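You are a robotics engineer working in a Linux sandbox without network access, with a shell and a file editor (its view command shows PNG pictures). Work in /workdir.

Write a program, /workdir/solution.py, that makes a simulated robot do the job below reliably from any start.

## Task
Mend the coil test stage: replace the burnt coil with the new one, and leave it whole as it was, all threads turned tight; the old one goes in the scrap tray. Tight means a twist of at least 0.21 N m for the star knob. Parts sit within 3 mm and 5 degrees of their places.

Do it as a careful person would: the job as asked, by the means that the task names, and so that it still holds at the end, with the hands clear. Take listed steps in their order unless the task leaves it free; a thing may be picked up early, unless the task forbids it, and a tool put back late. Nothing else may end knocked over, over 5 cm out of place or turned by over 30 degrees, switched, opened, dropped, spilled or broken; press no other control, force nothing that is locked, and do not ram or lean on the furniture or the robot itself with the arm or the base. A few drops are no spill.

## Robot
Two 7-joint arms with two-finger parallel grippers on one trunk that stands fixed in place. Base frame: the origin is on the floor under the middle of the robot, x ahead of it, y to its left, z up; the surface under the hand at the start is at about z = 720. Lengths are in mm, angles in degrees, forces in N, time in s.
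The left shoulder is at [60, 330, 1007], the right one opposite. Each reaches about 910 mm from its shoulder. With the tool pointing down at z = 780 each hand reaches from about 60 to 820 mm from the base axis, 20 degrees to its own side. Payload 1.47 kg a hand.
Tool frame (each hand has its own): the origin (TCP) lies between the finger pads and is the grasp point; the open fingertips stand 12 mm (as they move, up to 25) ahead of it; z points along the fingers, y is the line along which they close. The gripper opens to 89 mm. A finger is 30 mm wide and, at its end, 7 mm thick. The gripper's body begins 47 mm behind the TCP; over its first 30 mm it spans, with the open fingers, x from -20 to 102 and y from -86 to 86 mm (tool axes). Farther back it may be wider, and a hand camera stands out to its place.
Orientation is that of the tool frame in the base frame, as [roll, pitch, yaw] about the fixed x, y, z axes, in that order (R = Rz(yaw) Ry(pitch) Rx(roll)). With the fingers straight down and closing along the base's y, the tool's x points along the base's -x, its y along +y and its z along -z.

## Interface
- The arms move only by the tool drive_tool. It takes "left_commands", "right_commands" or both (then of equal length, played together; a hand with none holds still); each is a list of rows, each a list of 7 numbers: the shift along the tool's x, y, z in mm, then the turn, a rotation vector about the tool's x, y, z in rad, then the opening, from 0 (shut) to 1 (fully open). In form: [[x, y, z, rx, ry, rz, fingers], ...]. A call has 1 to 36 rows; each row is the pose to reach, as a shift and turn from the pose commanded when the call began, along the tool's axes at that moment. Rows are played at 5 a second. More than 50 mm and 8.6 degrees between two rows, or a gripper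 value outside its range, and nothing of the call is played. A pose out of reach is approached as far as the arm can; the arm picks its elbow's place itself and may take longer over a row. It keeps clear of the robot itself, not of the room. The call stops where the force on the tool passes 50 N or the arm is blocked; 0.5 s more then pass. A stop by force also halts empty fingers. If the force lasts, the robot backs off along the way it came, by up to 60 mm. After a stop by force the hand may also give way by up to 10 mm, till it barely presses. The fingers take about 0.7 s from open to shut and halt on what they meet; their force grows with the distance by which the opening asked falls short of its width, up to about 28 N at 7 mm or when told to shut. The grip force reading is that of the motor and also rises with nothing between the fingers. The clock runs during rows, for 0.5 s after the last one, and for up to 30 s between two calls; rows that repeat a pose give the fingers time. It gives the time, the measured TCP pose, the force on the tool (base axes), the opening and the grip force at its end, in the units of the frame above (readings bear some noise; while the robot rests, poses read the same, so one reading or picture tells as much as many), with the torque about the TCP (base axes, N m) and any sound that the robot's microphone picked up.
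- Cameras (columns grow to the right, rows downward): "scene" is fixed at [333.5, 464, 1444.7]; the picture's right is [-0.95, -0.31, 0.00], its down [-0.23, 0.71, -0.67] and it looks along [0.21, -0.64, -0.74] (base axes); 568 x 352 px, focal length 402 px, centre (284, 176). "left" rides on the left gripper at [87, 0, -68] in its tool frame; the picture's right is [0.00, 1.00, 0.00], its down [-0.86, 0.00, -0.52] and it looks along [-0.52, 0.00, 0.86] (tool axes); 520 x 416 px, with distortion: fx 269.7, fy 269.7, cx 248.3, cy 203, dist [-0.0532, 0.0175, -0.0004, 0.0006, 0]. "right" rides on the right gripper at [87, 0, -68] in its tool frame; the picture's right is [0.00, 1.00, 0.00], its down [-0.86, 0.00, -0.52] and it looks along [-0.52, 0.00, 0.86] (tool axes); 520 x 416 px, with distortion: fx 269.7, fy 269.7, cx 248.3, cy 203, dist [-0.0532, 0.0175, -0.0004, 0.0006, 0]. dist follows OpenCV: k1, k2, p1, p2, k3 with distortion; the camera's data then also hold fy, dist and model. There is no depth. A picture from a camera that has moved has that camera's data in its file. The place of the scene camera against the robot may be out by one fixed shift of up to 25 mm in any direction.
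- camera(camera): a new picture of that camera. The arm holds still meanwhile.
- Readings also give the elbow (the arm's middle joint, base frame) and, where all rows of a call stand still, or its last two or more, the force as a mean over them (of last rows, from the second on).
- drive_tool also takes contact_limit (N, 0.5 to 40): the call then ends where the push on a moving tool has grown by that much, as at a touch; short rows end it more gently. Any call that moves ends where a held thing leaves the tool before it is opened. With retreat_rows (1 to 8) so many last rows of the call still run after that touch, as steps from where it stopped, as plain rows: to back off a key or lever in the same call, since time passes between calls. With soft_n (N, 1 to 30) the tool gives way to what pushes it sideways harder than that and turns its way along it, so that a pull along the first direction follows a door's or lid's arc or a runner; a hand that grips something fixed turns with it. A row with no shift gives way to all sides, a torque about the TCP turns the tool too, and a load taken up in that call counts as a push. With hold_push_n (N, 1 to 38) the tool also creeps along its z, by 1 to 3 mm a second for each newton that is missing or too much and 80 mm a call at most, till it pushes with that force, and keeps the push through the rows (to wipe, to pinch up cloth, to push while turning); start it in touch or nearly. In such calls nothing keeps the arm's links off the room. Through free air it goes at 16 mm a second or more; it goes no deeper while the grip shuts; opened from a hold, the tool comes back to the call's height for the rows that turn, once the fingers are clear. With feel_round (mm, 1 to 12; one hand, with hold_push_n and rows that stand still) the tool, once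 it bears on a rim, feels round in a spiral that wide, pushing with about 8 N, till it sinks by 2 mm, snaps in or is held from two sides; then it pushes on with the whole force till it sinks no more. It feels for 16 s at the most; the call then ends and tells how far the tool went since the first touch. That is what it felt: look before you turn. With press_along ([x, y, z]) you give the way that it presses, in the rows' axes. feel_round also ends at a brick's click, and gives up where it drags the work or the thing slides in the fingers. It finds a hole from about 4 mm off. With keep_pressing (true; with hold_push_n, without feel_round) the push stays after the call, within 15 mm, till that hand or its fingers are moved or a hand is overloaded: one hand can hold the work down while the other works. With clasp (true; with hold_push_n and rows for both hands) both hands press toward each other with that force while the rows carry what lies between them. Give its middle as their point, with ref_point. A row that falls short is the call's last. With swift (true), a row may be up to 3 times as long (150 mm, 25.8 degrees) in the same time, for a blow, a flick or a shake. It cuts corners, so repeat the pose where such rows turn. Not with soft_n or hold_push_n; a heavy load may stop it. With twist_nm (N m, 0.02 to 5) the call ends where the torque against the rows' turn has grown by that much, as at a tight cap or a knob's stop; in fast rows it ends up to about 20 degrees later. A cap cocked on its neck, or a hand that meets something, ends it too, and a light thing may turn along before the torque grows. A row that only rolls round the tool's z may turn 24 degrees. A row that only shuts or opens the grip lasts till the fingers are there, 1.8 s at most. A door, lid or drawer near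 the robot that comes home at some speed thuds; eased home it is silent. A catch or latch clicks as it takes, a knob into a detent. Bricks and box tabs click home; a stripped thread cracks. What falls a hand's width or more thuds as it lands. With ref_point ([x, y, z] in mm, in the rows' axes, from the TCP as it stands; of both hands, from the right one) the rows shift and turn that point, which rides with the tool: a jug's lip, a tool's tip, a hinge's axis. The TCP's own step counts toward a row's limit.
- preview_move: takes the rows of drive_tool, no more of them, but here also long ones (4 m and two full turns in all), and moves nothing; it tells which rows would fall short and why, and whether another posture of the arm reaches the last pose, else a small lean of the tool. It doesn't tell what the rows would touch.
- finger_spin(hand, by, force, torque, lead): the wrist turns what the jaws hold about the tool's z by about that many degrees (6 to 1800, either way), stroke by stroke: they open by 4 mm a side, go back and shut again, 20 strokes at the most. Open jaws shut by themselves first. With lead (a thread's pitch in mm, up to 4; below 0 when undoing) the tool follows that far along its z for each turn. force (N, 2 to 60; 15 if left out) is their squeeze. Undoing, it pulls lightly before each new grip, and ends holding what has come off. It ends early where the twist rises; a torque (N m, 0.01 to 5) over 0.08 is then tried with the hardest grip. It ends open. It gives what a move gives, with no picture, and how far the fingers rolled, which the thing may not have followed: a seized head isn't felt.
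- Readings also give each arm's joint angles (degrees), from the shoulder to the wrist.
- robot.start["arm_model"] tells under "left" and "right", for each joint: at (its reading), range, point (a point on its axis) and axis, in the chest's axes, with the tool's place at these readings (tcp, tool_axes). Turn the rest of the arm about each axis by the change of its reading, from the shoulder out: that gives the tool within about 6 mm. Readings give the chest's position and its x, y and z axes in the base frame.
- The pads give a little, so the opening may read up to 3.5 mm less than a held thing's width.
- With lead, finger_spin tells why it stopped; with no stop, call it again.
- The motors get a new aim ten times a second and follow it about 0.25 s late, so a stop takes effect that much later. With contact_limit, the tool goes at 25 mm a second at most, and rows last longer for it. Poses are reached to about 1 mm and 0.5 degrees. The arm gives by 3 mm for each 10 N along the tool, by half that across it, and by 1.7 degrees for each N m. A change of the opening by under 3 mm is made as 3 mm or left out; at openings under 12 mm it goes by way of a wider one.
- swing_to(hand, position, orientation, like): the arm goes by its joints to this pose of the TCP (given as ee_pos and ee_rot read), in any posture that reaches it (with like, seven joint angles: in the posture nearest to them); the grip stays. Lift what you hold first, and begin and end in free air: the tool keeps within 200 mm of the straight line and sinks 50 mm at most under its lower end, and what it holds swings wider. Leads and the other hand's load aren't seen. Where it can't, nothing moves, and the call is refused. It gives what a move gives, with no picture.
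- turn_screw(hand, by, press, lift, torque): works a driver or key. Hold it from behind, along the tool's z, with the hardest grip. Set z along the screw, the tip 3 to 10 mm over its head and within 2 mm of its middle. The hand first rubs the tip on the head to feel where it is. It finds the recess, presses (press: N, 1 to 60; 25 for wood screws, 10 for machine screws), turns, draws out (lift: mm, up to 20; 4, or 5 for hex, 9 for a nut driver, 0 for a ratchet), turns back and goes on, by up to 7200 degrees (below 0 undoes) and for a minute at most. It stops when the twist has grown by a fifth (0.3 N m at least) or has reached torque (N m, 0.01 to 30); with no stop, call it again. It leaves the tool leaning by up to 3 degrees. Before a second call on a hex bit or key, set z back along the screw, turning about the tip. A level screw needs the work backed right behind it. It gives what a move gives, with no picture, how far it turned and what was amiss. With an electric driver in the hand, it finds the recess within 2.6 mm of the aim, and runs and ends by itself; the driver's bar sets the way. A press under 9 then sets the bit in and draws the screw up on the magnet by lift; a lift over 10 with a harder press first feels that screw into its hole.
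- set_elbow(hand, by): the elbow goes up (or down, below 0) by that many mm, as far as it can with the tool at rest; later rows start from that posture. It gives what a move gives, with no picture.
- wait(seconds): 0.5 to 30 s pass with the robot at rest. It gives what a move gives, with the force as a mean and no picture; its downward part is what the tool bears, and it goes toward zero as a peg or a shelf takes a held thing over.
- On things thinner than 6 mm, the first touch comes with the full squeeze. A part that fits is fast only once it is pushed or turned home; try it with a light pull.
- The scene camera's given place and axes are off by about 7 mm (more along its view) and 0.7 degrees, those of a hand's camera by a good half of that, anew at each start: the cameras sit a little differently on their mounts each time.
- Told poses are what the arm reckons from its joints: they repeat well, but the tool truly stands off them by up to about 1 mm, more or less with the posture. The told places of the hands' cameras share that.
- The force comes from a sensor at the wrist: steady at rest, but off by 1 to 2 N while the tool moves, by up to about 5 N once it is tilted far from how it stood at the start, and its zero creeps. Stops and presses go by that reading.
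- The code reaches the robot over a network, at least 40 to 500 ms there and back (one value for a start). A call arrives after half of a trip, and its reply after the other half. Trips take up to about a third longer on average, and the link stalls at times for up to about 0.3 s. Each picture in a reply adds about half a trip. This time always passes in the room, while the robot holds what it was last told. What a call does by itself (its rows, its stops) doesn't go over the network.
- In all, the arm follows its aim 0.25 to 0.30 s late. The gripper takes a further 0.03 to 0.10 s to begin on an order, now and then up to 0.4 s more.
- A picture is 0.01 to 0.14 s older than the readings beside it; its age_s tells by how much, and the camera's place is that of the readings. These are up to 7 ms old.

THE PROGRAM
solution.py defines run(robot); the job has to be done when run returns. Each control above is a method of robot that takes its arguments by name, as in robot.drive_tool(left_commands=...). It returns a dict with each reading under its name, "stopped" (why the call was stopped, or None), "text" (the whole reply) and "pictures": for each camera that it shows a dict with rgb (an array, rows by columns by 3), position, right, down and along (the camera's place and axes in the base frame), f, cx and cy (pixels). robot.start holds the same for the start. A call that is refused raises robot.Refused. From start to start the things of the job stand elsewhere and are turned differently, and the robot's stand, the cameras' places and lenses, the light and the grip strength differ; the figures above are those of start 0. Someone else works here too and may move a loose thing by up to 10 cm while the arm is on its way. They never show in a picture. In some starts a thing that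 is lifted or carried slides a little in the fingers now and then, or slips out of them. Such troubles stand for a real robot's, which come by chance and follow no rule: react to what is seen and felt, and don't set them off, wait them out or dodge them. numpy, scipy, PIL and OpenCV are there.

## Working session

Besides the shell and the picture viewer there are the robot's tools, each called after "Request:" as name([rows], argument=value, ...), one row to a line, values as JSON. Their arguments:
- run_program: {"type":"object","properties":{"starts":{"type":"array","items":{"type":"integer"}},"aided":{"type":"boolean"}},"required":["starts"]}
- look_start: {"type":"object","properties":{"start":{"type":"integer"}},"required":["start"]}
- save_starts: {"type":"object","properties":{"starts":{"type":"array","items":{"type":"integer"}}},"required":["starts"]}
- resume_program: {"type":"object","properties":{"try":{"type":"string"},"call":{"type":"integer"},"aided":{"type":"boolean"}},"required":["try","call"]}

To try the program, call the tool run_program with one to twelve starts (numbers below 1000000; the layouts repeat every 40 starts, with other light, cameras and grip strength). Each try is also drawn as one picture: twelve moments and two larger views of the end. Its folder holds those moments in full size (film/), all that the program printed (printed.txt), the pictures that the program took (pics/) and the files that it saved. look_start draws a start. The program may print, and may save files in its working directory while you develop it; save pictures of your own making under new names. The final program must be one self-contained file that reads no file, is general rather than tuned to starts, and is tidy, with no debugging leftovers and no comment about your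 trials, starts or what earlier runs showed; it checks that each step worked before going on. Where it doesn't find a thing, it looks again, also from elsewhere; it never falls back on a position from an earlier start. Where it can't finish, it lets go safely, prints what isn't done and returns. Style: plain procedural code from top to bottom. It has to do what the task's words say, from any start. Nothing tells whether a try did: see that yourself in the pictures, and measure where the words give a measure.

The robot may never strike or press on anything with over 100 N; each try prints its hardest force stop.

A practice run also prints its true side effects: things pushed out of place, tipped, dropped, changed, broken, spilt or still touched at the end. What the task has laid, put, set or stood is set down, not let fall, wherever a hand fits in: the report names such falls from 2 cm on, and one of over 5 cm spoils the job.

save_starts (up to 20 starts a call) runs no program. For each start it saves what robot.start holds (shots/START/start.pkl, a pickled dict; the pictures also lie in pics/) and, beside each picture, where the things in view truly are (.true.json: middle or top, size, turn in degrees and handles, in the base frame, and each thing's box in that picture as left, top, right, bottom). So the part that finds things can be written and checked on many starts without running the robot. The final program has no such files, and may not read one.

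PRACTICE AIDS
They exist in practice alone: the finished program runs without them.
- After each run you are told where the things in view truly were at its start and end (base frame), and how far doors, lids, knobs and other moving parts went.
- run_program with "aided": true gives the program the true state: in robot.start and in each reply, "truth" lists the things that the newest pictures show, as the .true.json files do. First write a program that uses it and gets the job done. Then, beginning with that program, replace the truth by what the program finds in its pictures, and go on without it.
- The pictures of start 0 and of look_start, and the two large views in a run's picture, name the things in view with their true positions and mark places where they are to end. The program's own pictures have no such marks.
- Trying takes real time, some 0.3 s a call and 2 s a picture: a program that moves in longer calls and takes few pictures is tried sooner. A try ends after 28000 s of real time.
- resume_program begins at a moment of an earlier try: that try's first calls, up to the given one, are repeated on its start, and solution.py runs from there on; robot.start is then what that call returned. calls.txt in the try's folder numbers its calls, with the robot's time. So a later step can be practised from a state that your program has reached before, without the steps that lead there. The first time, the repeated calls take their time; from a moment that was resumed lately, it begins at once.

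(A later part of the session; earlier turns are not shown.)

Request:
run_program(starts=[536,537,538,539,540,541,542,543], aided=false)

```text
start 536: the program ran to its end; ended at 891 s after 469 calls; force stops 0; side effects: none; picture: runs/037_start536/film.png
truly, at the start (base frame, mm): new coil middle [558.0, -259.0, 745.0], turned 157.0 degrees; coil clamp middle [615.0, -50.0, 799.0], turned -90.0 degrees; star knob middle [562.0, -50.0, 803.0], turned -90.0 degrees; star knob middle [668.0, -50.0, 803.0], turned -90.0 degrees; burnt coil middle [615.0, -50.0, 761.0], turned -90.0 degrees; scrap top [622.0, 210.0, 724.0], turned -113.0 degrees; terminal block middle [545.0, -465.0, 741.0], turned -90.0 degrees; blue relay middle [615.0, -465.0, 744.0], turned -90.0 degrees; blue relay middle [545.0, -525.0, 744.0], turned 0.0 degrees; left parts holder middle [580.0, -495.0, 728.0], turned -90.0 degrees; yellow fuse middle [615.0, -525.0, 741.0], turned 0.0 degrees; scrap tray middle [622.0, 210.0, 735.0], turned -113.0 degrees; leaflet middle [821.0, -114.0, 853.0], turned -88.0 degrees
truly, at the end (base frame, mm): new coil middle [616.0, -50.0, 761.0], turned 90.0 degrees; coil clamp middle [616.0, -50.0, 799.0], turned -90.0 degrees; star knob middle [562.0, -50.0, 803.0], turned -10.0 degrees; star knob middle [668.0, -50.0, 803.0], turned -13.0 degrees; burnt coil middle [622.0, 209.0, 749.0], turned -91.0 degrees; scrap top [622.0, 210.0, 724.0], turned -113.0 degrees; scrap tray middle [622.0, 210.0, 735.0], turned -113.0 degrees; terminal block middle [545.0, -465.0, 741.0], turned -90.0 degrees; blue relay middle [615.0, -465.0, 744.0], turned -90.0 degrees; red magnet middle [465.0, 500.0, 730.0], turned -90.0 degrees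; blue relay middle [545.0, -525.0, 744.0], turned 0.0 degrees; left parts holder middle [580.0, -495.0, 728.0], turned -90.0 degrees; leaflet middle [821.0, -114.0, 853.0], turned -88.0 degrees; thumb nut middle [595.0, 505.0, 727.0], turned -90.0 degrees; yellow fuse middle [615.0, -525.0, 741.0], turned 0.0 degrees; blue magnet middle [480.0, 555.0, 730.0], turned -90.0 degrees
The far knob is tight at 0.35 N m.
The near knob is tight at 0.39 N m.
The stage is mended.

start 537: the program ran to its end; ended at 1009 s after 558 calls; force stops 0; side effects: none; picture: runs/037_start537/film.png
truly, at the start (base frame, mm): new coil middle [594.0, -226.0, 745.0], turned 70.0 degrees; coil clamp middle [665.0, -50.0, 799.0], turned -90.0 degrees; star knob middle [612.0, -50.0, 803.0], turned -90.0 degrees; star knob middle [718.0, -50.0, 803.0], turned -90.0 degrees; burnt coil middle [665.0, -50.0, 761.0], turned -90.0 degrees; scrap top [598.0, 182.0, 724.0], turned -94.0 degrees; scrap tray middle [598.0, 182.0, 735.0], turned -94.0 degrees; terminal block middle [595.0, -465.0, 741.0], turned -90.0 degrees
truly, at the end (base frame, mm): new coil middle [665.0, -49.0, 761.0], turned 90.0 degrees; coil clamp middle [665.0, -49.0, 799.0], turned -90.0 degrees; star knob middle [612.0, -50.0, 803.0], turned -11.0 degrees; star knob middle [718.0, -50.0, 803.0], turned -109.0 degrees; burnt coil middle [599.0, 183.0, 749.0], turned -90.0 degrees; scrap top [598.0, 182.0, 724.0], turned -94.0 degrees; scrap tray middle [598.0, 182.0, 735.0], turned -94.0 degrees; terminal block middle [595.0, -465.0, 741.0], turned -90.0 degrees; blue relay middle [665.0, -465.0, 744.0], turned -90.0 degrees; blue relay middle [595.0, -525.0, 744.0], turned 0.0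 degrees; left parts holder middle [630.0, -495.0, 728.0], turned -90.0 degrees; yellow fuse middle [665.0, -525.0, 741.0], turned 0.0 degrees
The far knob is tight at 0.42 N m.
The near knob is tight at 0.35 N m.
The stage is mended.

start 538: the program ran to its end; ended at 1096 s after 628 calls; force stops 0; side effects: none; picture: runs/037_start538/film.png
truly, at the start (base frame, mm): new coil middle [529.0, -182.0, 745.0], turned -92.0 degrees; coil clamp middle [665.0, -50.0, 799.0], turned -90.0 degrees; star knob middle [612.0, -50.0, 803.0], turned -90.0 degrees; star knob middle [718.0, -50.0, 803.0], turned -90.0 degrees; burnt coil middle [665.0, -50.0, 761.0], turned -90.0 degrees; scrap top [666.0, 207.0, 724.0], turned -81.0 degrees; scrap tray middle [666.0, 207.0, 735.0], turned -81.0 degrees
truly, at the end (base frame, mm): new coil middle [666.0, -49.0, 761.0], turned -90.0 degrees; coil clamp middle [666.0, -49.0, 799.0], turned -90.0 degrees; star knob middle [612.0, -50.0, 803.0], turned -152.0 degrees; star knob middle [718.0, -50.0, 803.0], turned -113.0 degrees; burnt coil middle [667.0, 206.0, 749.0], turned -90.0 degrees; scrap top [666.0, 207.0, 724.0], turned -81.0 degrees; scrap tray middle [666.0, 207.0, 735.0], turned -81.0 degrees; terminal block middle [595.0, -465.0, 741.0], turned -90.0 degrees; blue relay middle [665.0, -465.0, 744.0], turned -90.0 degrees; blue relay middle [595.0, -525.0, 744.0], turned 0.0 degrees; left parts holder middle [630.0, -495.0, 728.0], turned -90.0 degrees; thumb nut middle [645.0, 505.0, 727.0], turned -90.0 degrees; yellow fuse middle [665.0, -525.0, 741.0], turned 0.0 degrees
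Trouble: the near knob slipped out of the fingers.
The far knob is tight at 0.40 N m.
The near knob is tight at 0.33 N m.
The stage is mended.

start 539: the program ran to its end; ended at 836 s after 490 calls; force stops 0; side effects: none; picture: runs/037_start539/film.png
truly, at the start (base frame, mm): new coil middle [468.0, 30.0, 745.0], turned -76.0 degrees; coil clamp middle [615.0, 100.0, 799.0], turned -90.0 degrees; star knob middle [562.0, 100.0, 803.0], turned -90.0 degrees; star knob middle [668.0, 100.0, 803.0], turned -90.0 degrees; burnt coil middle [615.0, 100.0, 761.0], turned -90.0 degrees; scrap top [580.0, 356.0, 724.0], turned -115.0 degrees; scrap tray middle [580.0, 356.0, 735.0], turned -115.0 degrees; terminal block middle [545.0, -315.0, 741.0], turned -90.0 degrees; blue relay middle [615.0, -315.0, 744.0], turned -90.0 degrees; blue relay middle [545.0, -375.0, 744.0], turned 0.0 degrees; left parts holder middle [580.0, -345.0, 728.0], turned -90.0 degrees; yellow fuse middle [615.0, -375.0, 741.0], turned 0.0 degrees
truly, at the end (base frame, mm): new coil middle [615.0, 101.0, 761.0], turned -90.0 degrees; coil clamp middle [616.0, 100.0, 799.0], turned -90.0 degrees; star knob middle [562.0, 100.0, 803.0], turned 77.0 degrees; star knob middle [668.0, 100.0, 803.0], turned 47.0 degrees; burnt coil middle [582.0, 357.0, 749.0], turned -90.0 degrees; scrap top [580.0, 356.0, 724.0], turned -115.0 degrees; terminal block middle [545.0, -315.0, 741.0], turned -90.0 degrees; blue relay middle [545.0, -375.0, 744.0], turned 0.0 degrees; blue relay middle [615.0, -315.0, 744.0], turned -90.0 degrees; left parts holder middle [580.0, -345.0, 728.0], turned -90.0 degrees; scrap tray middle [580.0, 356.0, 735.0], turned -115.0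 degrees; yellow fuse middle [615.0, -375.0, 741.0], turned 0.0 degrees; leaflet middle [833.0, 72.0, 853.0], turned -91.0 degrees
Trouble: the fingers missed the far knob.
The far knob is tight at 0.37 N m.
The near knob is tight at 0.37 N m.
The stage is mended.

start 540: the program ran to its end; ended at 779 s after 473 calls; force stops 0; side effects: none; picture: runs/037_start540/film.png
truly, at the start (base frame, mm): new coil middle [608.0, -228.0, 745.0], turned 75.0 degrees; coil clamp middle [615.0, 0.0, 799.0], turned -90.0 degrees; star knob middle [562.0, 0.0, 803.0], turned -90.0 degrees; star knob middle [668.0, 0.0, 803.0], turned -90.0 degrees; burnt coil middle [615.0, 0.0, 761.0], turned -90.0 degrees; scrap top [549.0, 239.0, 724.0], turned -61.0 degrees; terminal block middle [545.0, -415.0, 741.0], turned -90.0 degrees; blue relay middle [615.0, -415.0, 744.0], turned -90.0 degrees; blue relay middle [545.0, -475.0, 744.0], turned 0.0 degrees; left parts holder middle [580.0, -445.0, 728.0], turned -90.0 degrees; scrap tray middle [549.0, 239.0, 735.0], turned -61.0 degrees; yellow fuse middle [615.0, -475.0, 741.0], turned 0.0 degrees
truly, at the end (base frame, mm): new coil middle [616.0, 1.0, 761.0], turned 90.0 degrees; coil clamp middle [615.0, 0.0, 799.0], turned -90.0 degrees; star knob middle [562.0, 0.0, 803.0], turned 8.0 degrees; star knob middle [668.0, 0.0, 803.0], turned -92.0 degrees; burnt coil middle [549.0, 240.0, 749.0], turned -90.0 degrees; scrap top [549.0, 239.0, 724.0], turned -61.0 degrees; scrap tray middle [549.0, 239.0, 735.0], turned -61.0 degrees; terminal block middle [545.0, -415.0, 741.0], turned -90.0 degrees; blue relay middle [615.0, -415.0, 744.0], turned -90.0 degrees; blue relay middle [545.0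, -475.0, 744.0], turned 0.0 degrees; left parts holder middle [580.0, -445.0, 728.0], turned -90.0 degrees; yellow fuse middle [615.0, -475.0, 741.0], turned 0.0 degrees
The far knob is tight at 0.43 N m.
The near knob is tight at 0.33 N m.
The stage is mended.

start 541: the program ran to its end; ended at 991 s after 546 calls; force stops 0; side effects: none; picture: runs/037_start541/film.png
truly, at the start (base frame, mm): new coil middle [721.0, -185.0, 745.0], turned 26.0 degrees; coil clamp middle [615.0, 0.0, 799.0], turned -90.0 degrees; star knob middle [562.0, 0.0, 803.0], turned -90.0 degrees; star knob middle [668.0, 0.0, 803.0], turned -90.0 degrees; burnt coil middle [615.0, 0.0, 761.0], turned -90.0 degrees; scrap top [514.0, 261.0, 724.0], turned -119.0 degrees; terminal block middle [545.0, -415.0, 741.0], turned -90.0 degrees; blue relay middle [615.0, -415.0, 744.0], turned -90.0 degrees; blue relay middle [545.0, -475.0, 744.0], turned 0.0 degrees; scrap tray middle [514.0, 261.0, 735.0], turned -119.0 degrees; left parts holder middle [580.0, -445.0, 728.0], turned -90.0 degrees; yellow fuse middle [615.0, -475.0, 741.0], turned 0.0 degrees
truly, at the end (base frame, mm): new coil middle [832.0, -147.0, 745.0], turned 179.0 degrees; coil clamp middle [436.0, 2.0, 733.0], turned -90.0 degrees; star knob middle [475.0, -90.0, 729.0], turned 128.0 degrees; star knob middle [474.0, 92.0, 729.0], turned 129.0 degrees; burnt coil middle [514.0, 259.0, 749.0], turned -90.0 degrees; scrap top [514.0, 261.0, 724.0], turned -119.0 degrees; scrap tray middle [514.0, 261.0, 735.0], turned -119.0 degrees; terminal block middle [545.0, -415.0, 741.0], turned -90.0 degrees; blue relay middle [615.0, -415.0, 744.0], turned -90.0 degrees; blue relay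 middle [545.0, -475.0, 744.0], turned 0.0 degrees; left parts holder middle [580.0, -445.0, 728.0], turned -90.0 degrees; yellow fuse middle [615.0, -475.0, 741.0], turned 0.0 degrees; leaflet middle [832.0, 84.0, 853.0], turned -88.0 degrees
Trouble: the new coil slipped out of the fingers.
Trouble: the new coil is nowhere to be seen.
Trouble: the new coil is nowhere to be seen.
Trouble: the new coil is nowhere to be seen.
Trouble: the new coil is nowhere to be seen.
Trouble: the new coil is nowhere to be seen.
Trouble: the new coil is nowhere to be seen.
Trouble: the new coil is nowhere to be seen.
Not done: seat the new coil; put the clamp back; screw the far knob tight; screw the near knob tight.

start 542: the program ran to its end; ended at 894 s after 496 calls; force stops 0; side effects: none; picture: runs/037_start542/film.png
truly, at the start (base frame, mm): new coil middle [571.0, -243.0, 745.0], turned -176.0 degrees; coil clamp middle [615.0, 0.0, 799.0], turned -90.0 degrees; star knob middle [562.0, 0.0, 803.0], turned -90.0 degrees; star knob middle [668.0, 0.0, 803.0], turned -90.0 degrees; burnt coil middle [615.0, 0.0, 761.0], turned -90.0 degrees; scrap top [603.0, 255.0, 724.0], turned -68.0 degrees; scrap tray middle [603.0, 255.0, 735.0], turned -68.0 degrees
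truly, at the end (base frame, mm): new coil middle [615.0, 0.0, 761.0], turned 90.0 degrees; coil clamp middle [615.0, 1.0, 799.0], turned -90.0 degrees; star knob middle [562.0, 0.0, 803.0], turned -6.0 degrees; star knob middle [668.0, 0.0, 803.0], turned -13.0 degrees; burnt coil middle [604.0, 256.0, 749.0], turned -90.0 degrees; scrap top [603.0, 255.0, 724.0], turned -68.0 degrees; scrap tray middle [603.0, 255.0, 735.0], turned -68.0 degrees; terminal block middle [545.0, -415.0, 741.0], turned -90.0 degrees; blue relay middle [615.0, -415.0, 744.0], turned -90.0 degrees; blue relay middle [545.0, -475.0, 744.0], turned 0.0 degrees; left parts holder middle [580.0, -445.0, 728.0], turned -90.0 degrees; yellow fuse middle [615.0, -475.0, 741.0], turned 0.0 degrees; red magnet middle [465.0, 550.0, 730.0], turned -90.0 degrees
The far knob is tight at 0.37 N m.
The near knob is tight at 0.34 N m.
The stage is mended.

start 543: the program ran to its end; ended at 801 s after 460 calls; force stops 0; side effects: none; picture: runs/037_start543/film.png
truly, at the start (base frame, mm): new coil middle [656.0, -351.0, 745.0], turned -58.0 degrees; coil clamp middle [615.0, -100.0, 799.0], turned -90.0 degrees; star knob middle [562.0, -100.0, 803.0], turned -90.0 degrees; star knob middle [668.0, -100.0, 803.0], turned -90.0 degrees; burnt coil middle [615.0, -100.0, 761.0], turned -90.0 degrees; scrap top [475.0, 96.0, 724.0], turned -58.0 degrees; terminal block middle [545.0, -515.0, 741.0], turned -90.0 degrees; scrap tray middle [475.0, 96.0, 735.0], turned -58.0 degrees; blue relay middle [615.0, -515.0, 744.0], turned -90.0 degrees; blue relay middle [545.0, -575.0, 744.0], turned 0.0 degrees; left parts holder middle [580.0, -545.0, 728.0], turned -90.0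 degrees; yellow fuse middle [615.0, -575.0, 741.0], turned 0.0 degrees
truly, at the end (base frame, mm): new coil middle [615.0, -99.0, 761.0], turned -90.0 degrees; coil clamp middle [616.0, -99.0, 799.0], turned -90.0 degrees; star knob middle [562.0, -100.0, 803.0], turned 22.0 degrees; star knob middle [668.0, -100.0, 803.0], turned -18.0 degrees; burnt coil middle [475.0, 99.0, 749.0], turned -90.0 degrees; scrap top [475.0, 96.0, 724.0], turned -58.0 degrees; scrap tray middle [475.0, 96.0, 735.0], turned -58.0 degrees; thumb nut middle [595.0, 455.0, 727.0], turned -90.0 degrees; terminal block middle [545.0, -515.0, 741.0], turned -90.0 degrees; blue relay middle [615.0, -515.0, 744.0], turned -90.0 degrees; rotor sensor middle [705.0, 445.0, 737.0], turned -90.0 degrees; sensor holder middle [705.0, 445.0, 726.0], turned -90.0 degrees; left parts holder middle [580.0, -545.0, 728.0], turned -90.0 degrees; blue relay middle [545.0, -575.0, 744.0], turned 0.0 degrees
The far knob is tight at 0.34 N m.
The near knob is tight at 0.34 N m.
The stage is mended.
```

View /workdir/runs/036_start533/film.png

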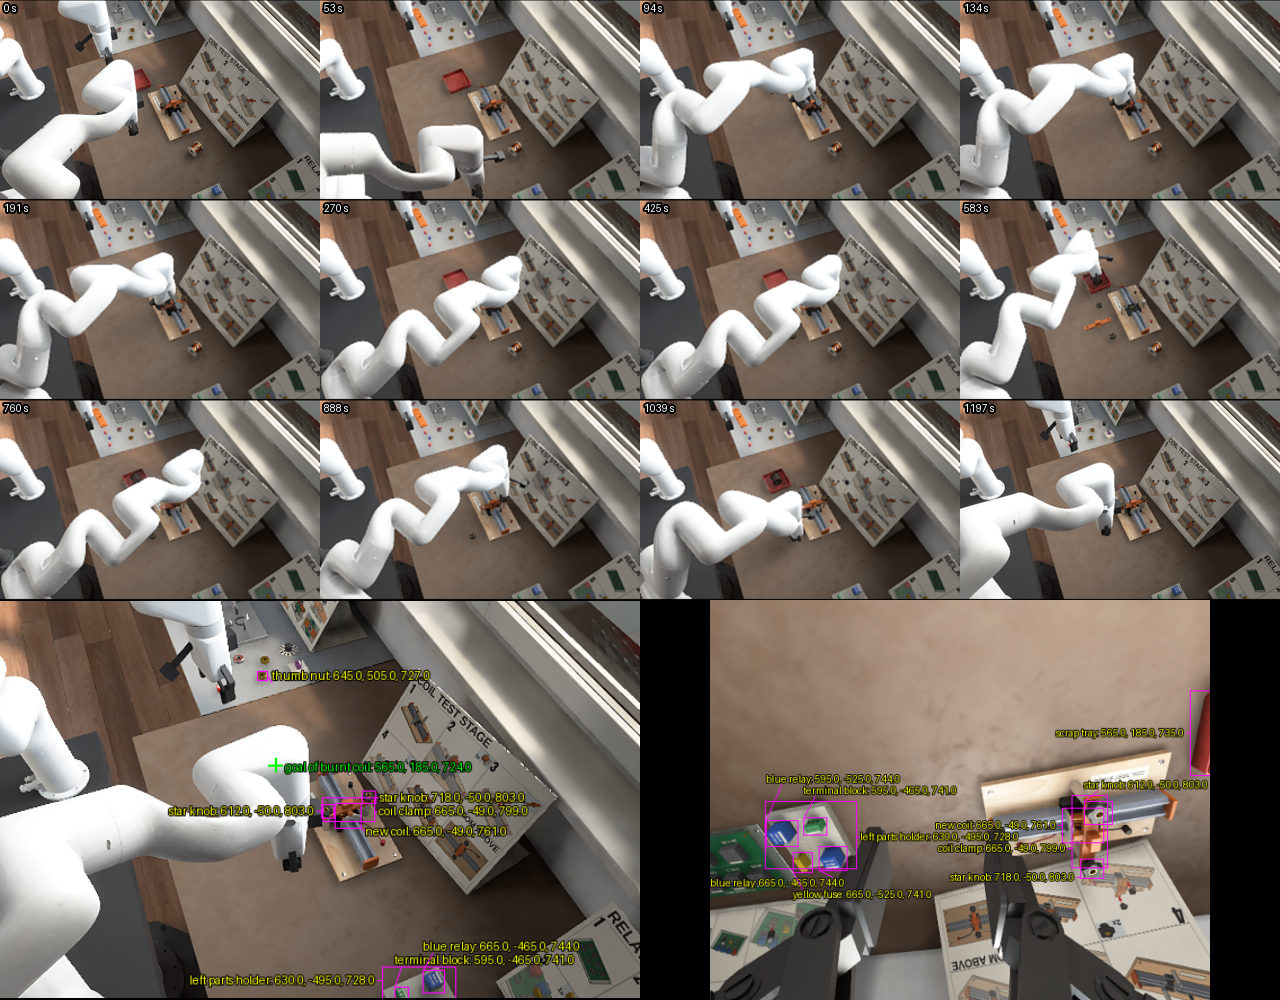

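View /workdir/runs/037_start541/film.png

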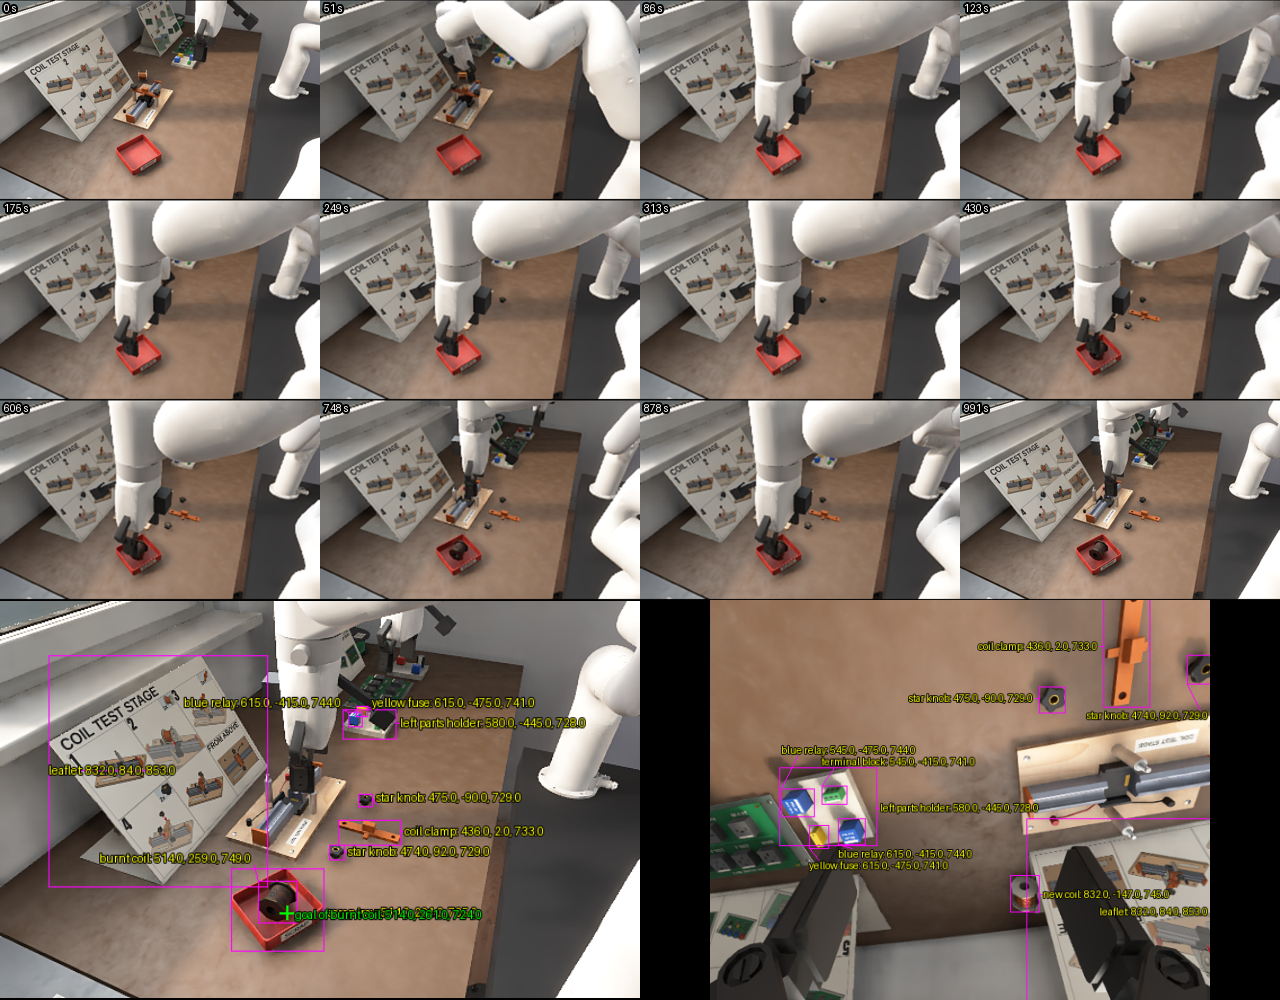

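```bash
cd /workdir && wc -l src/* && cat dev/build.sh && ls dev | head -100 && ls runs/037_start541 && ls runs/037_start541/pics | wc -l
```

```text
  211 src/1_head.py
  207 src/2_vision.py
  184 src/3_arm.py
  321 src/4_find.py
  513 src/5_job.py
 1436 total
#!/bin/sh
cd /workdir; cat src/[1-9]_*.py > dev/clean.py
if [ "$1" = clean ]; then cp dev/clean.py solution.py
elif [ "$1" = drop ]; then (cat dev/clean.py dev/hook.py; echo "DROP_SEED=0; DROP_MAX=${5:-4}; DROP_TILT=${6:-2}; DROP_P={'knob':$2,'coil':$3,'lamp':$4}"; cat dev/drop.py) > solution.py
else cat dev/clean.py dev/hook.py > solution.py; fi
python3 -m pyflakes dev/clean.py 2>/dev/null; python3 -c "import ast;ast.parse(open('/workdir/solution.py').read())"; wc -l dev/clean.py
R.pkl
a.png
b.png
base.py
bench.py
build.sh
cal0.py
cal1.pkl
cal1.py
calv.py
clean.py
cmp.py
col0.pkl
col0.py
col1.py
cradle.py
drop.py
e1.py
e2.py
e3.py
e4.py
e5.py
e6.py
e7.py
ed.py
ev.sh
final_v1.py
final_v2.py
geo0.py
grid.py
held.py
held2.py
hook.py
lg.sh
mkresume.py
mont.py
mounts.pkl
neg.py
neg_0.pkl
neg_1.pkl
neg_2.pkl
neg_5.pkl
neg_6.pkl
neg_7.pkl
o.png
off.py
offl.py
offset_hook.py
ortho.py
plans.py
pos_a.pkl
pos_b.pkl
prof.py
replay.py
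rimtest.py
scene0.png
scene1.png
scene2.png
scene3.png
scene4.png
show.py
slide.py
src_v1
src_v2
src_v3
src_v4
src_v5
stat.py
t1.py
t2.py
t3.py
t4.py
t5.py
t6.py
tab.py
tri.py
unc.py
util.py
weak.py
weak2.py
x1.py
x2.py
calls.txt
film
film.png
pics
printed.txt
solution.py
230
```

```bash
cd /workdir && cat src/1_head.py src/3_arm.py
```

```text
"""Mend the coil test stage.

The two star knobs are undone and parked, the clamp is lifted off, the burnt coil goes
into the scrap tray and the new one into the cradle; then clamp and knobs go back and
the knobs are turned tight. Things are found by fitting the outlines of simple solid
models to the hand cameras' pictures.

Lengths are in mm and angles in degrees. A pose is a 4 x 4 matrix in the base frame.
"""
import cv2
import numpy as np
from numpy.linalg import inv, norm
from scipy.spatial.transform import Rotation

TABLE = 720.0
UP = np.array([0.0, 0.0, 1.0])
SIDE = {'right': 1, 'left': -1}

# Each material as log(red / green), log(green / blue) and log brightness against the table.
TONES = {'table': (0.19, 0.16, 0.0), 'wood': (0.15, 0.18, 0.45), 'steel': (-0.02, -0.05, 0.25),
         'white': (0.06, 0.08, 0.4), 'orange': (0.59, 0.58, 0.0), 'copper': (0.55, 0.58, -0.2),
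         'red': (0.97, 0.11, -0.2), 'brass': (0.22, 0.6, -0.1), 'dark': (0.05, 0.02, -0.8),
         'cradle': (0.05, 0.02, -0.8), 'burnt': (0.1, 0.06, -0.9), 'hand': (0.03, 0.03, -0.7),
         'shiny': (0.1, 0.1, 0.3)}
TONE_WEIGHTS = np.array([2.0, 2.0, 1.0], np.float32)

# How far a fit may move a thing: along and about x, y and z.
RESTING = (30, 30, 0.01, 0.01, 0.01, 30)
TUMBLED = (30, 30, 15, 20, 20, 30)
SEATED = (2, 2, 0.01, 0.01, 0.01, 2)
THREADED = (1, 1, 6, 0.01, 0.01, 20)
GRIPPED = (3, 2, 8, 0.01, 0.01, 1)
PIVOTED = (3, 2, 8, 0.5, 8, 1)

CLEAR = TABLE + 106    # what is carried stays above this, and so above the stage's knobs
HOVER = 45             # the last look is taken this far above a grasp
SEEN = 0.65            # the least score of a fit that counts as seeing a thing
SURE = 0.85            # a score that leaves no doubt
PITCH = 1.25           # of the knobs' thread
TRAVEL = 7.2           # of a knob on its thread
TIGHT = 0.33           # N m aimed for; 0.21 is asked

arms = {}      # per hand: opening, what it holds, and the camera's mount correction
things = {}    # per name: solids, pose, and the way it rests and is gripped
job = {}       # the robot, its last readings and what is known of the table


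class Mishap(Exception):
    """A step didn't go as it should."""


# ---------------------------------------------------------------- poses

def shifted(position, yaw=0.0):
    """The upright pose at a position."""
    return twist([*position, 0, 0, yaw])


def twist(step):
    """The pose given by a shift and a rotation vector."""
    pose = np.eye(4)
    pose[:3, 3] = step[:3]
    pose[:3, :3] = Rotation.from_rotvec(np.radians(step[3:])).as_matrix()
    return pose


def rotation_vector(pose):
    return Rotation.from_matrix(pose[:3, :3]).as_rotvec()


def apply(pose, points):
    return np.asarray(points, float) @ pose[:3, :3].T + pose[:3, 3]


def heading(pose):
    """The turn about the vertical, read from the pose's y axis."""
    return np.degrees(np.arctan2(-pose[0, 1], pose[1, 1]))


def tilt_of(pose):
    return np.degrees(np.arctan2(norm(pose[:2, 2]), pose[2, 2]))


def nearest_turn(angle, to, period=360.0):
    return to + (angle - to + period / 2) % period - period / 2


# ---------------------------------------------------------------- solid models

def prism(material, corners, low, high, along='z', spacing=3.0):
    """A convex solid: its face planes, and points on its edges with their two faces."""
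    corners = np.asarray(corners, float)
    count = len(corners)
    sides = np.roll(corners, -1, 0) - corners
    outward = np.c_[sides[:, 1], -sides[:, 0], np.zeros(count)] / norm(sides, axis=1)[:, None]
    normals = np.r_[outward, [-UP, UP]]
    low, high = sorted((low, high))
    edges = []
    for i, corner in enumerate(corners):
        for start, run, other in (([*corner, low], [*sides[i], 0], count),
                                  ([*corner, high], [*sides[i], 0], count + 1),
                                  ([*corner, low], [0, 0, high - low], (i - 1) % count)):
            run = np.array(run, float)
            pieces = max(round(norm(run) / spacing), int(norm(run) > 1))
            edges += [[start + run * (k + 0.5) / pieces, run / norm(run), normals[i], normals[other]]
                      for k in range(pieces)]
    order = [0, 1, 2] if along == 'z' else [0, 2, 1]
    return {'material': material, 'normals': normals[:, order], 'edges': np.array(edges)[:, :, order],
            'offsets': np.r_[(outward[:, :2] * corners).sum(1), -low, high]}


def box(material, xs, ys, zs, spacing=3.0):
    (x0, x1), (y0, y1) = sorted(xs), sorted(ys)
    return prism(material, [(x0, y0), (x1, y0), (x1, y1), (x0, y1)], *zs, spacing=spacing)


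def polygon(radius, count, x=0.0, y=0.0):
    """A regular polygon whose sides lie at the radius."""
    angles = (np.arange(count) + 0.5) * 2 * np.pi / count
    return np.c_[np.cos(angles), np.sin(angles)] * radius / np.cos(np.pi / count) + [x, y]


def placed(solids, pose):
    moved = []
    for solid in solids:
        normals, edges = solid['normals'] @ pose[:3, :3].T, solid['edges'] @ pose[:3, :3].T
        edges[:, 0] += pose[:3, 3]
        moved.append({'material': solid['material'], 'normals': normals, 'edges': edges,
                      'offsets': solid['offsets'] + normals @ pose[:3, 3]})
    return moved


def lowest(solids):
    return min(solid['edges'][:, 0, 2].min() for solid in solids)


def overlap(solids, others):
    """How deep two sets of solids reach into each other; below 0 where they stay apart."""
    deepest = -np.inf
    for first, second in ((solids, others), (others, solids)) if others else ():
        points = np.concatenate([solid['edges'][:, 0] for solid in first]).T
        for solid in second:
            deepest = max(deepest, (solid['offsets'][:, None] - solid['normals'] @ points).min(0).max())
    return deepest


def table_solids():
    return [box('table', (0, 2000), (-2000, 2000), (TABLE - 200, TABLE), 2000)]


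def stage_solids():
    """Board, cradle, rails, end stops, posts and studs; the rails run along y."""
    rail = [(-18, 12), (18, 12), (18, 36.5), (11.4, 41), (-11.4, 41), (-18, 36.5)]
    solids = [box('wood', (-77.9, 77.9), (-139.8, 139.8), (0, 11.8), 6),
              box('cradle', (-33, 33), (-22.5, 22.5), (12, 16))]
    for side in (-1, 1):
        solids += [box('cradle', (side * 29, side * 33), (-22.5, 22.5), (12, 30)),
                   prism('steel', rail, side * 22.6, side * 130.2, 'y', 5),
                   box('orange', (-17.8, 17.8), (side * 130.2, side * 135.8), (12, 48.8)),
                   prism('shiny', polygon(8, 8, side * 53), 12, 66, spacing=8),
                   prism('shiny', polygon(4, 8, side * 53), 66, 82, spacing=8)]
    return solids


def knob_solids():
    """Hub, five-lobed star and the ends of the brass bush, about the knob's middle."""
    lobes = np.radians(90 + np.arange(5) * 72)
    return ([prism('dark', polygon(8.2, 12), -9, 0), prism('dark', polygon(12, 10), 0, 9)]
            + [prism('dark', polygon(5.3, 10, 10.1 * np.cos(a), 10.1 * np.sin(a)), 0, 9) for a in lobes]
            + [prism('brass', polygon(5.9, 20), end * 9, end * 9.2) for end in (-1, 1)])


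def clamp_solids():
    """Bar along x, cross bar and grip block, about the clamp's middle."""
    return [box('orange', (-64.8, 64.8), (-10, 10), (-13, -5)),
            box('orange', (-4.8, 4.8), (-22.8, 22.8), (-13, -5)),
            box('orange', (-12.8, 12.8), (-6.8, 6.8), (-5, 13))]


def coil_solids(flange, winding):
    """Winding and two eight-sided flanges; the axis runs along y."""
    return ([prism(winding, polygon(19, 24), -18.3, 18.3, 'y')]
            + [prism(flange, polygon(24.6, 8), side * 18.3, side * 21.9, 'y') for side in (-1, 1)])


def tray_solids():
    solids = [box('red', (-54, 54), (-54, 54), (0, 4), 6)]
    for side in (-1, 1):
        solids += [box('red', (side * 53, side * 56.5), (-55, 55), (2, 30), 6),
                   box('red', (-55, 55), (side * 53, side * 56.5), (2, 30), 6)]
    return solids


def fingertip(gap):
    """How far the fingertips stand ahead of the TCP; the fingers swing on 55 mm links."""
    return np.sqrt(55 ** 2 - (gap / 2 - 9) ** 2) - 30


def hand_solids(gap):
    """Wrist, gripper body and camera, then the fingers and their links, in the tool frame."""
    tip = fingertip(gap)
    solids = [box('hand', (-50, 50), (-50, 50), (-250, -120), 10),
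              box('hand', (-20, 20), (-86, 86), (-120, -47), 10),
              box('hand', (20, 102), (-25, 25), (-120, -47), 10)]
    for side in (-1, 1):
        for width, thickness, back, front in ((15.5, 8, 60, 0), (15.5, 13, 60, 15), (20, 42, 80, 38)):
            solids.append(box('hand', (-width, width), (side * (gap / 2 + 0.7), side * (gap / 2 + thickness)),
                              (tip - back, tip - front), 8))
    return solids


# ---------------------------------------------------------------- moving an arm

def command(control, **arguments):
    reply = getattr(job['robot'], control)(**arguments)
    if 'right_ee_pos' in reply:
        job['readings'] = reply
    return reply


def reading(hand, name):
    return np.array(job['readings'][f'{hand}_{name}'], float)


def tool(hand):
    """The tool's measured pose."""
    pose = shifted(reading(hand, 'ee_pos'))
    pose[:3, :3] = Rotation.from_euler('xyz', reading(hand, 'ee_rot'), degrees=True).as_matrix()
    return pose


def tool_pose(position, yaw, lean):
    """Fingers down. At yaw 0 the camera is toward the robot; a lean below 0 raises the camera."""
    pose = shifted(position)
    pose[:3, :3] = Rotation.from_euler('ZXY', [180 + yaw, 180, -lean], degrees=True).as_matrix()
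    return pose


def shoulder(hand):
    return np.array([60.0, -330.0 * SIDE[hand], 1007.0])


def middle_yaw(hand, position):
    """The yaw in the middle of the wrist's range, at which the camera is on the far side."""
    away = position - shoulder(hand)
    return np.degrees(np.arctan2(away[1], away[0])) - 180 * SIDE[hand]


def stance(hand):
    """The tool's position, yaw and lean; the last joint tells which way round the wrist is wound."""
    pose = tool(hand)
    wound = middle_yaw(hand, pose[:3, 3]) - SIDE[hand] * reading(hand, 'joint angles')[6]
    return pose[:3, 3], nearest_turn(heading(pose), wound), -np.degrees(np.arcsin(pose[2, 0]))


def reaches(hand, position, yaw, lean):
    """Whether the wrist, 247 behind the TCP and 76 to the side, is well within the arm's length."""
    along = tool_pose(position, yaw, lean)[:3, 2]
    back = shoulder(hand) - (position - 247 * along)
    return np.hypot(norm(np.cross(back, along)) - 76, back @ along) < 634


def within_reach(hand, position, yaw, lean):
    """The position, drawn toward the shoulder as far as need be."""
    position = np.array(position, float)
    while not reaches(hand, position, yaw, lean):
        position += 0.005 * (shoulder(hand) - position) * [1, 1, 0]
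    return position


def drive(hand, rows, **limits):
    """Play rows and tell why they stopped, if they did. A held thing is kept track of."""
    arm = arms[hand]
    rows = [[*map(float, row), arm['opening'] / 89] for row in rows]
    stopped = command('drive_tool', **{f'{hand}_commands': rows}, **limits)['stopped']
    name = arm['holds']
    if name:
        things[name]['pose'] = tool(hand) @ arm['in_hand']
        if 'left the tool' in (stopped or '') or reading(hand, 'finger_gap') < 7:
            things[name]['lost'] = True
            open_fingers(hand, things[name]['opening'])
            raise Mishap(f'the {name} slipped out of the fingers')
    return stopped


def open_fingers(hand, opening):
    if arms[hand]['opening'] != opening:
        arms[hand].update(opening=opening, holds=None)
        drive(hand, np.zeros((2, 6)))


def move(hand, position, yaw=None, lean=None, step=40.0, **limits):
    """Go straight to a pose. With a limit, tell whether it ended at a touch."""
    for _ in range(4):
        start, (here, old_yaw, old_lean) = tool(hand), stance(hand)
        yaw, lean = old_yaw if yaw is None else yaw, old_lean if lean is None else lean
        slant = np.degrees(rotation_vector(inv(tool_pose(here, old_yaw, old_lean)) @ start))
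        swerve = np.hypot(yaw - old_yaw, lean - old_lean) + norm(slant)
        count = int(max(norm(position - here) / step, swerve / 7.5)) + 1
        rows = []
        for part in np.arange(1, min(count, 36) + 1) / count:
            pose = tool_pose(here + (position - here) * part, old_yaw + (yaw - old_yaw) * part,
                             old_lean + (lean - old_lean) * part)
            row = inv(start) @ pose @ twist([0, 0, 0, *slant * (1 - part)])
            rows.append([*row[:3, 3], *rotation_vector(row)])
        stopped = drive(hand, rows, **limits)
        if stopped and not limits:
            raise Mishap(f'the {hand} arm was {stopped}')
        here, now_yaw, now_lean = stance(hand)
        if stopped or count <= 36 and norm([*(position - here), yaw - now_yaw, lean - now_lean]) < 10:
            return bool(stopped)
    raise Mishap(f"the {hand} arm doesn't reach its pose")


def settle(hand, position, yaw, lean, within):
    """Correct the pose till the tool rests close to it."""
    for _ in range(5):
        command('wait', seconds=0.5)
        here, now_yaw, now_lean = stance(hand)
        if norm((here - position) * [1, 1, 0.4]) < within and np.hypot(now_yaw - yaw, now_lean - lean) < 0.8:
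            return
        move(hand, position, yaw, lean, step=10)
    if norm(stance(hand)[0] - position) > 4:
        raise Mishap(f"the {hand} arm doesn't reach its pose")


def travel_height(hand):
    """The height of the TCP at which the fingers and their load pass over the stage."""
    name = arms[hand]['holds']
    hangs = tool(hand)[2, 3] - lowest(solids_of(name)) if name else 0
    return CLEAR + max(hangs, 30)


def fly(hand, position, yaw, lean):
    """Move at a safe height. A turn that would overstretch the arm is made nearer to the shoulder."""
    here, old_yaw, old_lean = stance(hand)
    if not all(reaches(hand, here + (position - here) * part, old_yaw + (yaw - old_yaw) * part,
                       old_lean + (lean - old_lean) * part) for part in (0.2, 0.35, 0.5, 0.65, 0.8)):
        away = (position - shoulder(hand)) * [1, 1, 0]
        nearer = position - away * max(0, 1 - 520 / norm(away))
        move(hand, nearer)
        move(hand, nearer, yaw, lean)
    move(hand, position, yaw, lean)


def cross_to(hand, position, yaw, lean):
    """Go up, across and carefully down to a pose."""
    here, old_yaw, old_lean = stance(hand)
    safe = travel_height(hand)
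    if norm((position - here)[:2]) > 15 or np.hypot(yaw - old_yaw, lean - old_lean) > 20:
        if here[2] < safe - 2:
            move(hand, np.array([*here[:2], safe]))
        fly(hand, np.array([*position[:2], max(position[2], safe)]), yaw, lean)
        if position[2] >= safe - 2:
            return
    if position[2] >= min(safe - 2, stance(hand)[0][2] + 5):
        move(hand, position, yaw, lean)
    elif move(hand, position, yaw, lean, step=5, contact_limit=8):
        move(hand, stance(hand)[0] + 20 * UP)
        raise Mishap(f'the {hand} hand met something on its way down')


def travel(hand, position, yaw, lean):
    """Cross to a pose with the other hand out of the way."""
    other = 'left' if hand == 'right' else 'right'
    if not arms[other]['resting']:
        rest(other)
    arms[hand]['resting'] = False
    cross_to(hand, np.array(position, float), yaw, lean)


def swing(hand, position, yaw):
    """Take the elbow-up posture that leaves the wrist half a turn to either side."""
    bearing = SIDE[hand] * middle_yaw(hand, position) + 180
    angles = Rotation.from_matrix(tool_pose(position, yaw, 0)[:3, :3]).as_euler('xyz', degrees=True)
    command('swing_to', hand=hand, position=position.tolist(), orientation=angles.tolist(),
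            like=[float(angle) for angle in (bearing, 10, 0, 100, 0, 70, bearing - 180 - SIDE[hand] * yaw)])


def rest(hand):
    """Withdraw a hand to its own side, well above the table."""
    position, yaw = np.array([420.0, -400.0 * SIDE[hand], TABLE + 280]), -180.0 * SIDE[hand]
    cross_to(hand, position, yaw, 0)
    if abs(reading(hand, 'joint angles')[2]) > 30:
        swing(hand, position, yaw)
    arms[hand]['resting'] = True


def raise_hands():
    """Bring both hands high up in front of the robot, from where they overlook the table."""
    for hand in ('left', 'right'):
        swing(hand, np.array([470.0, -220.0 * SIDE[hand], TABLE + 290]), -12.0 * SIDE[hand])
        arms[hand]['resting'] = False
```

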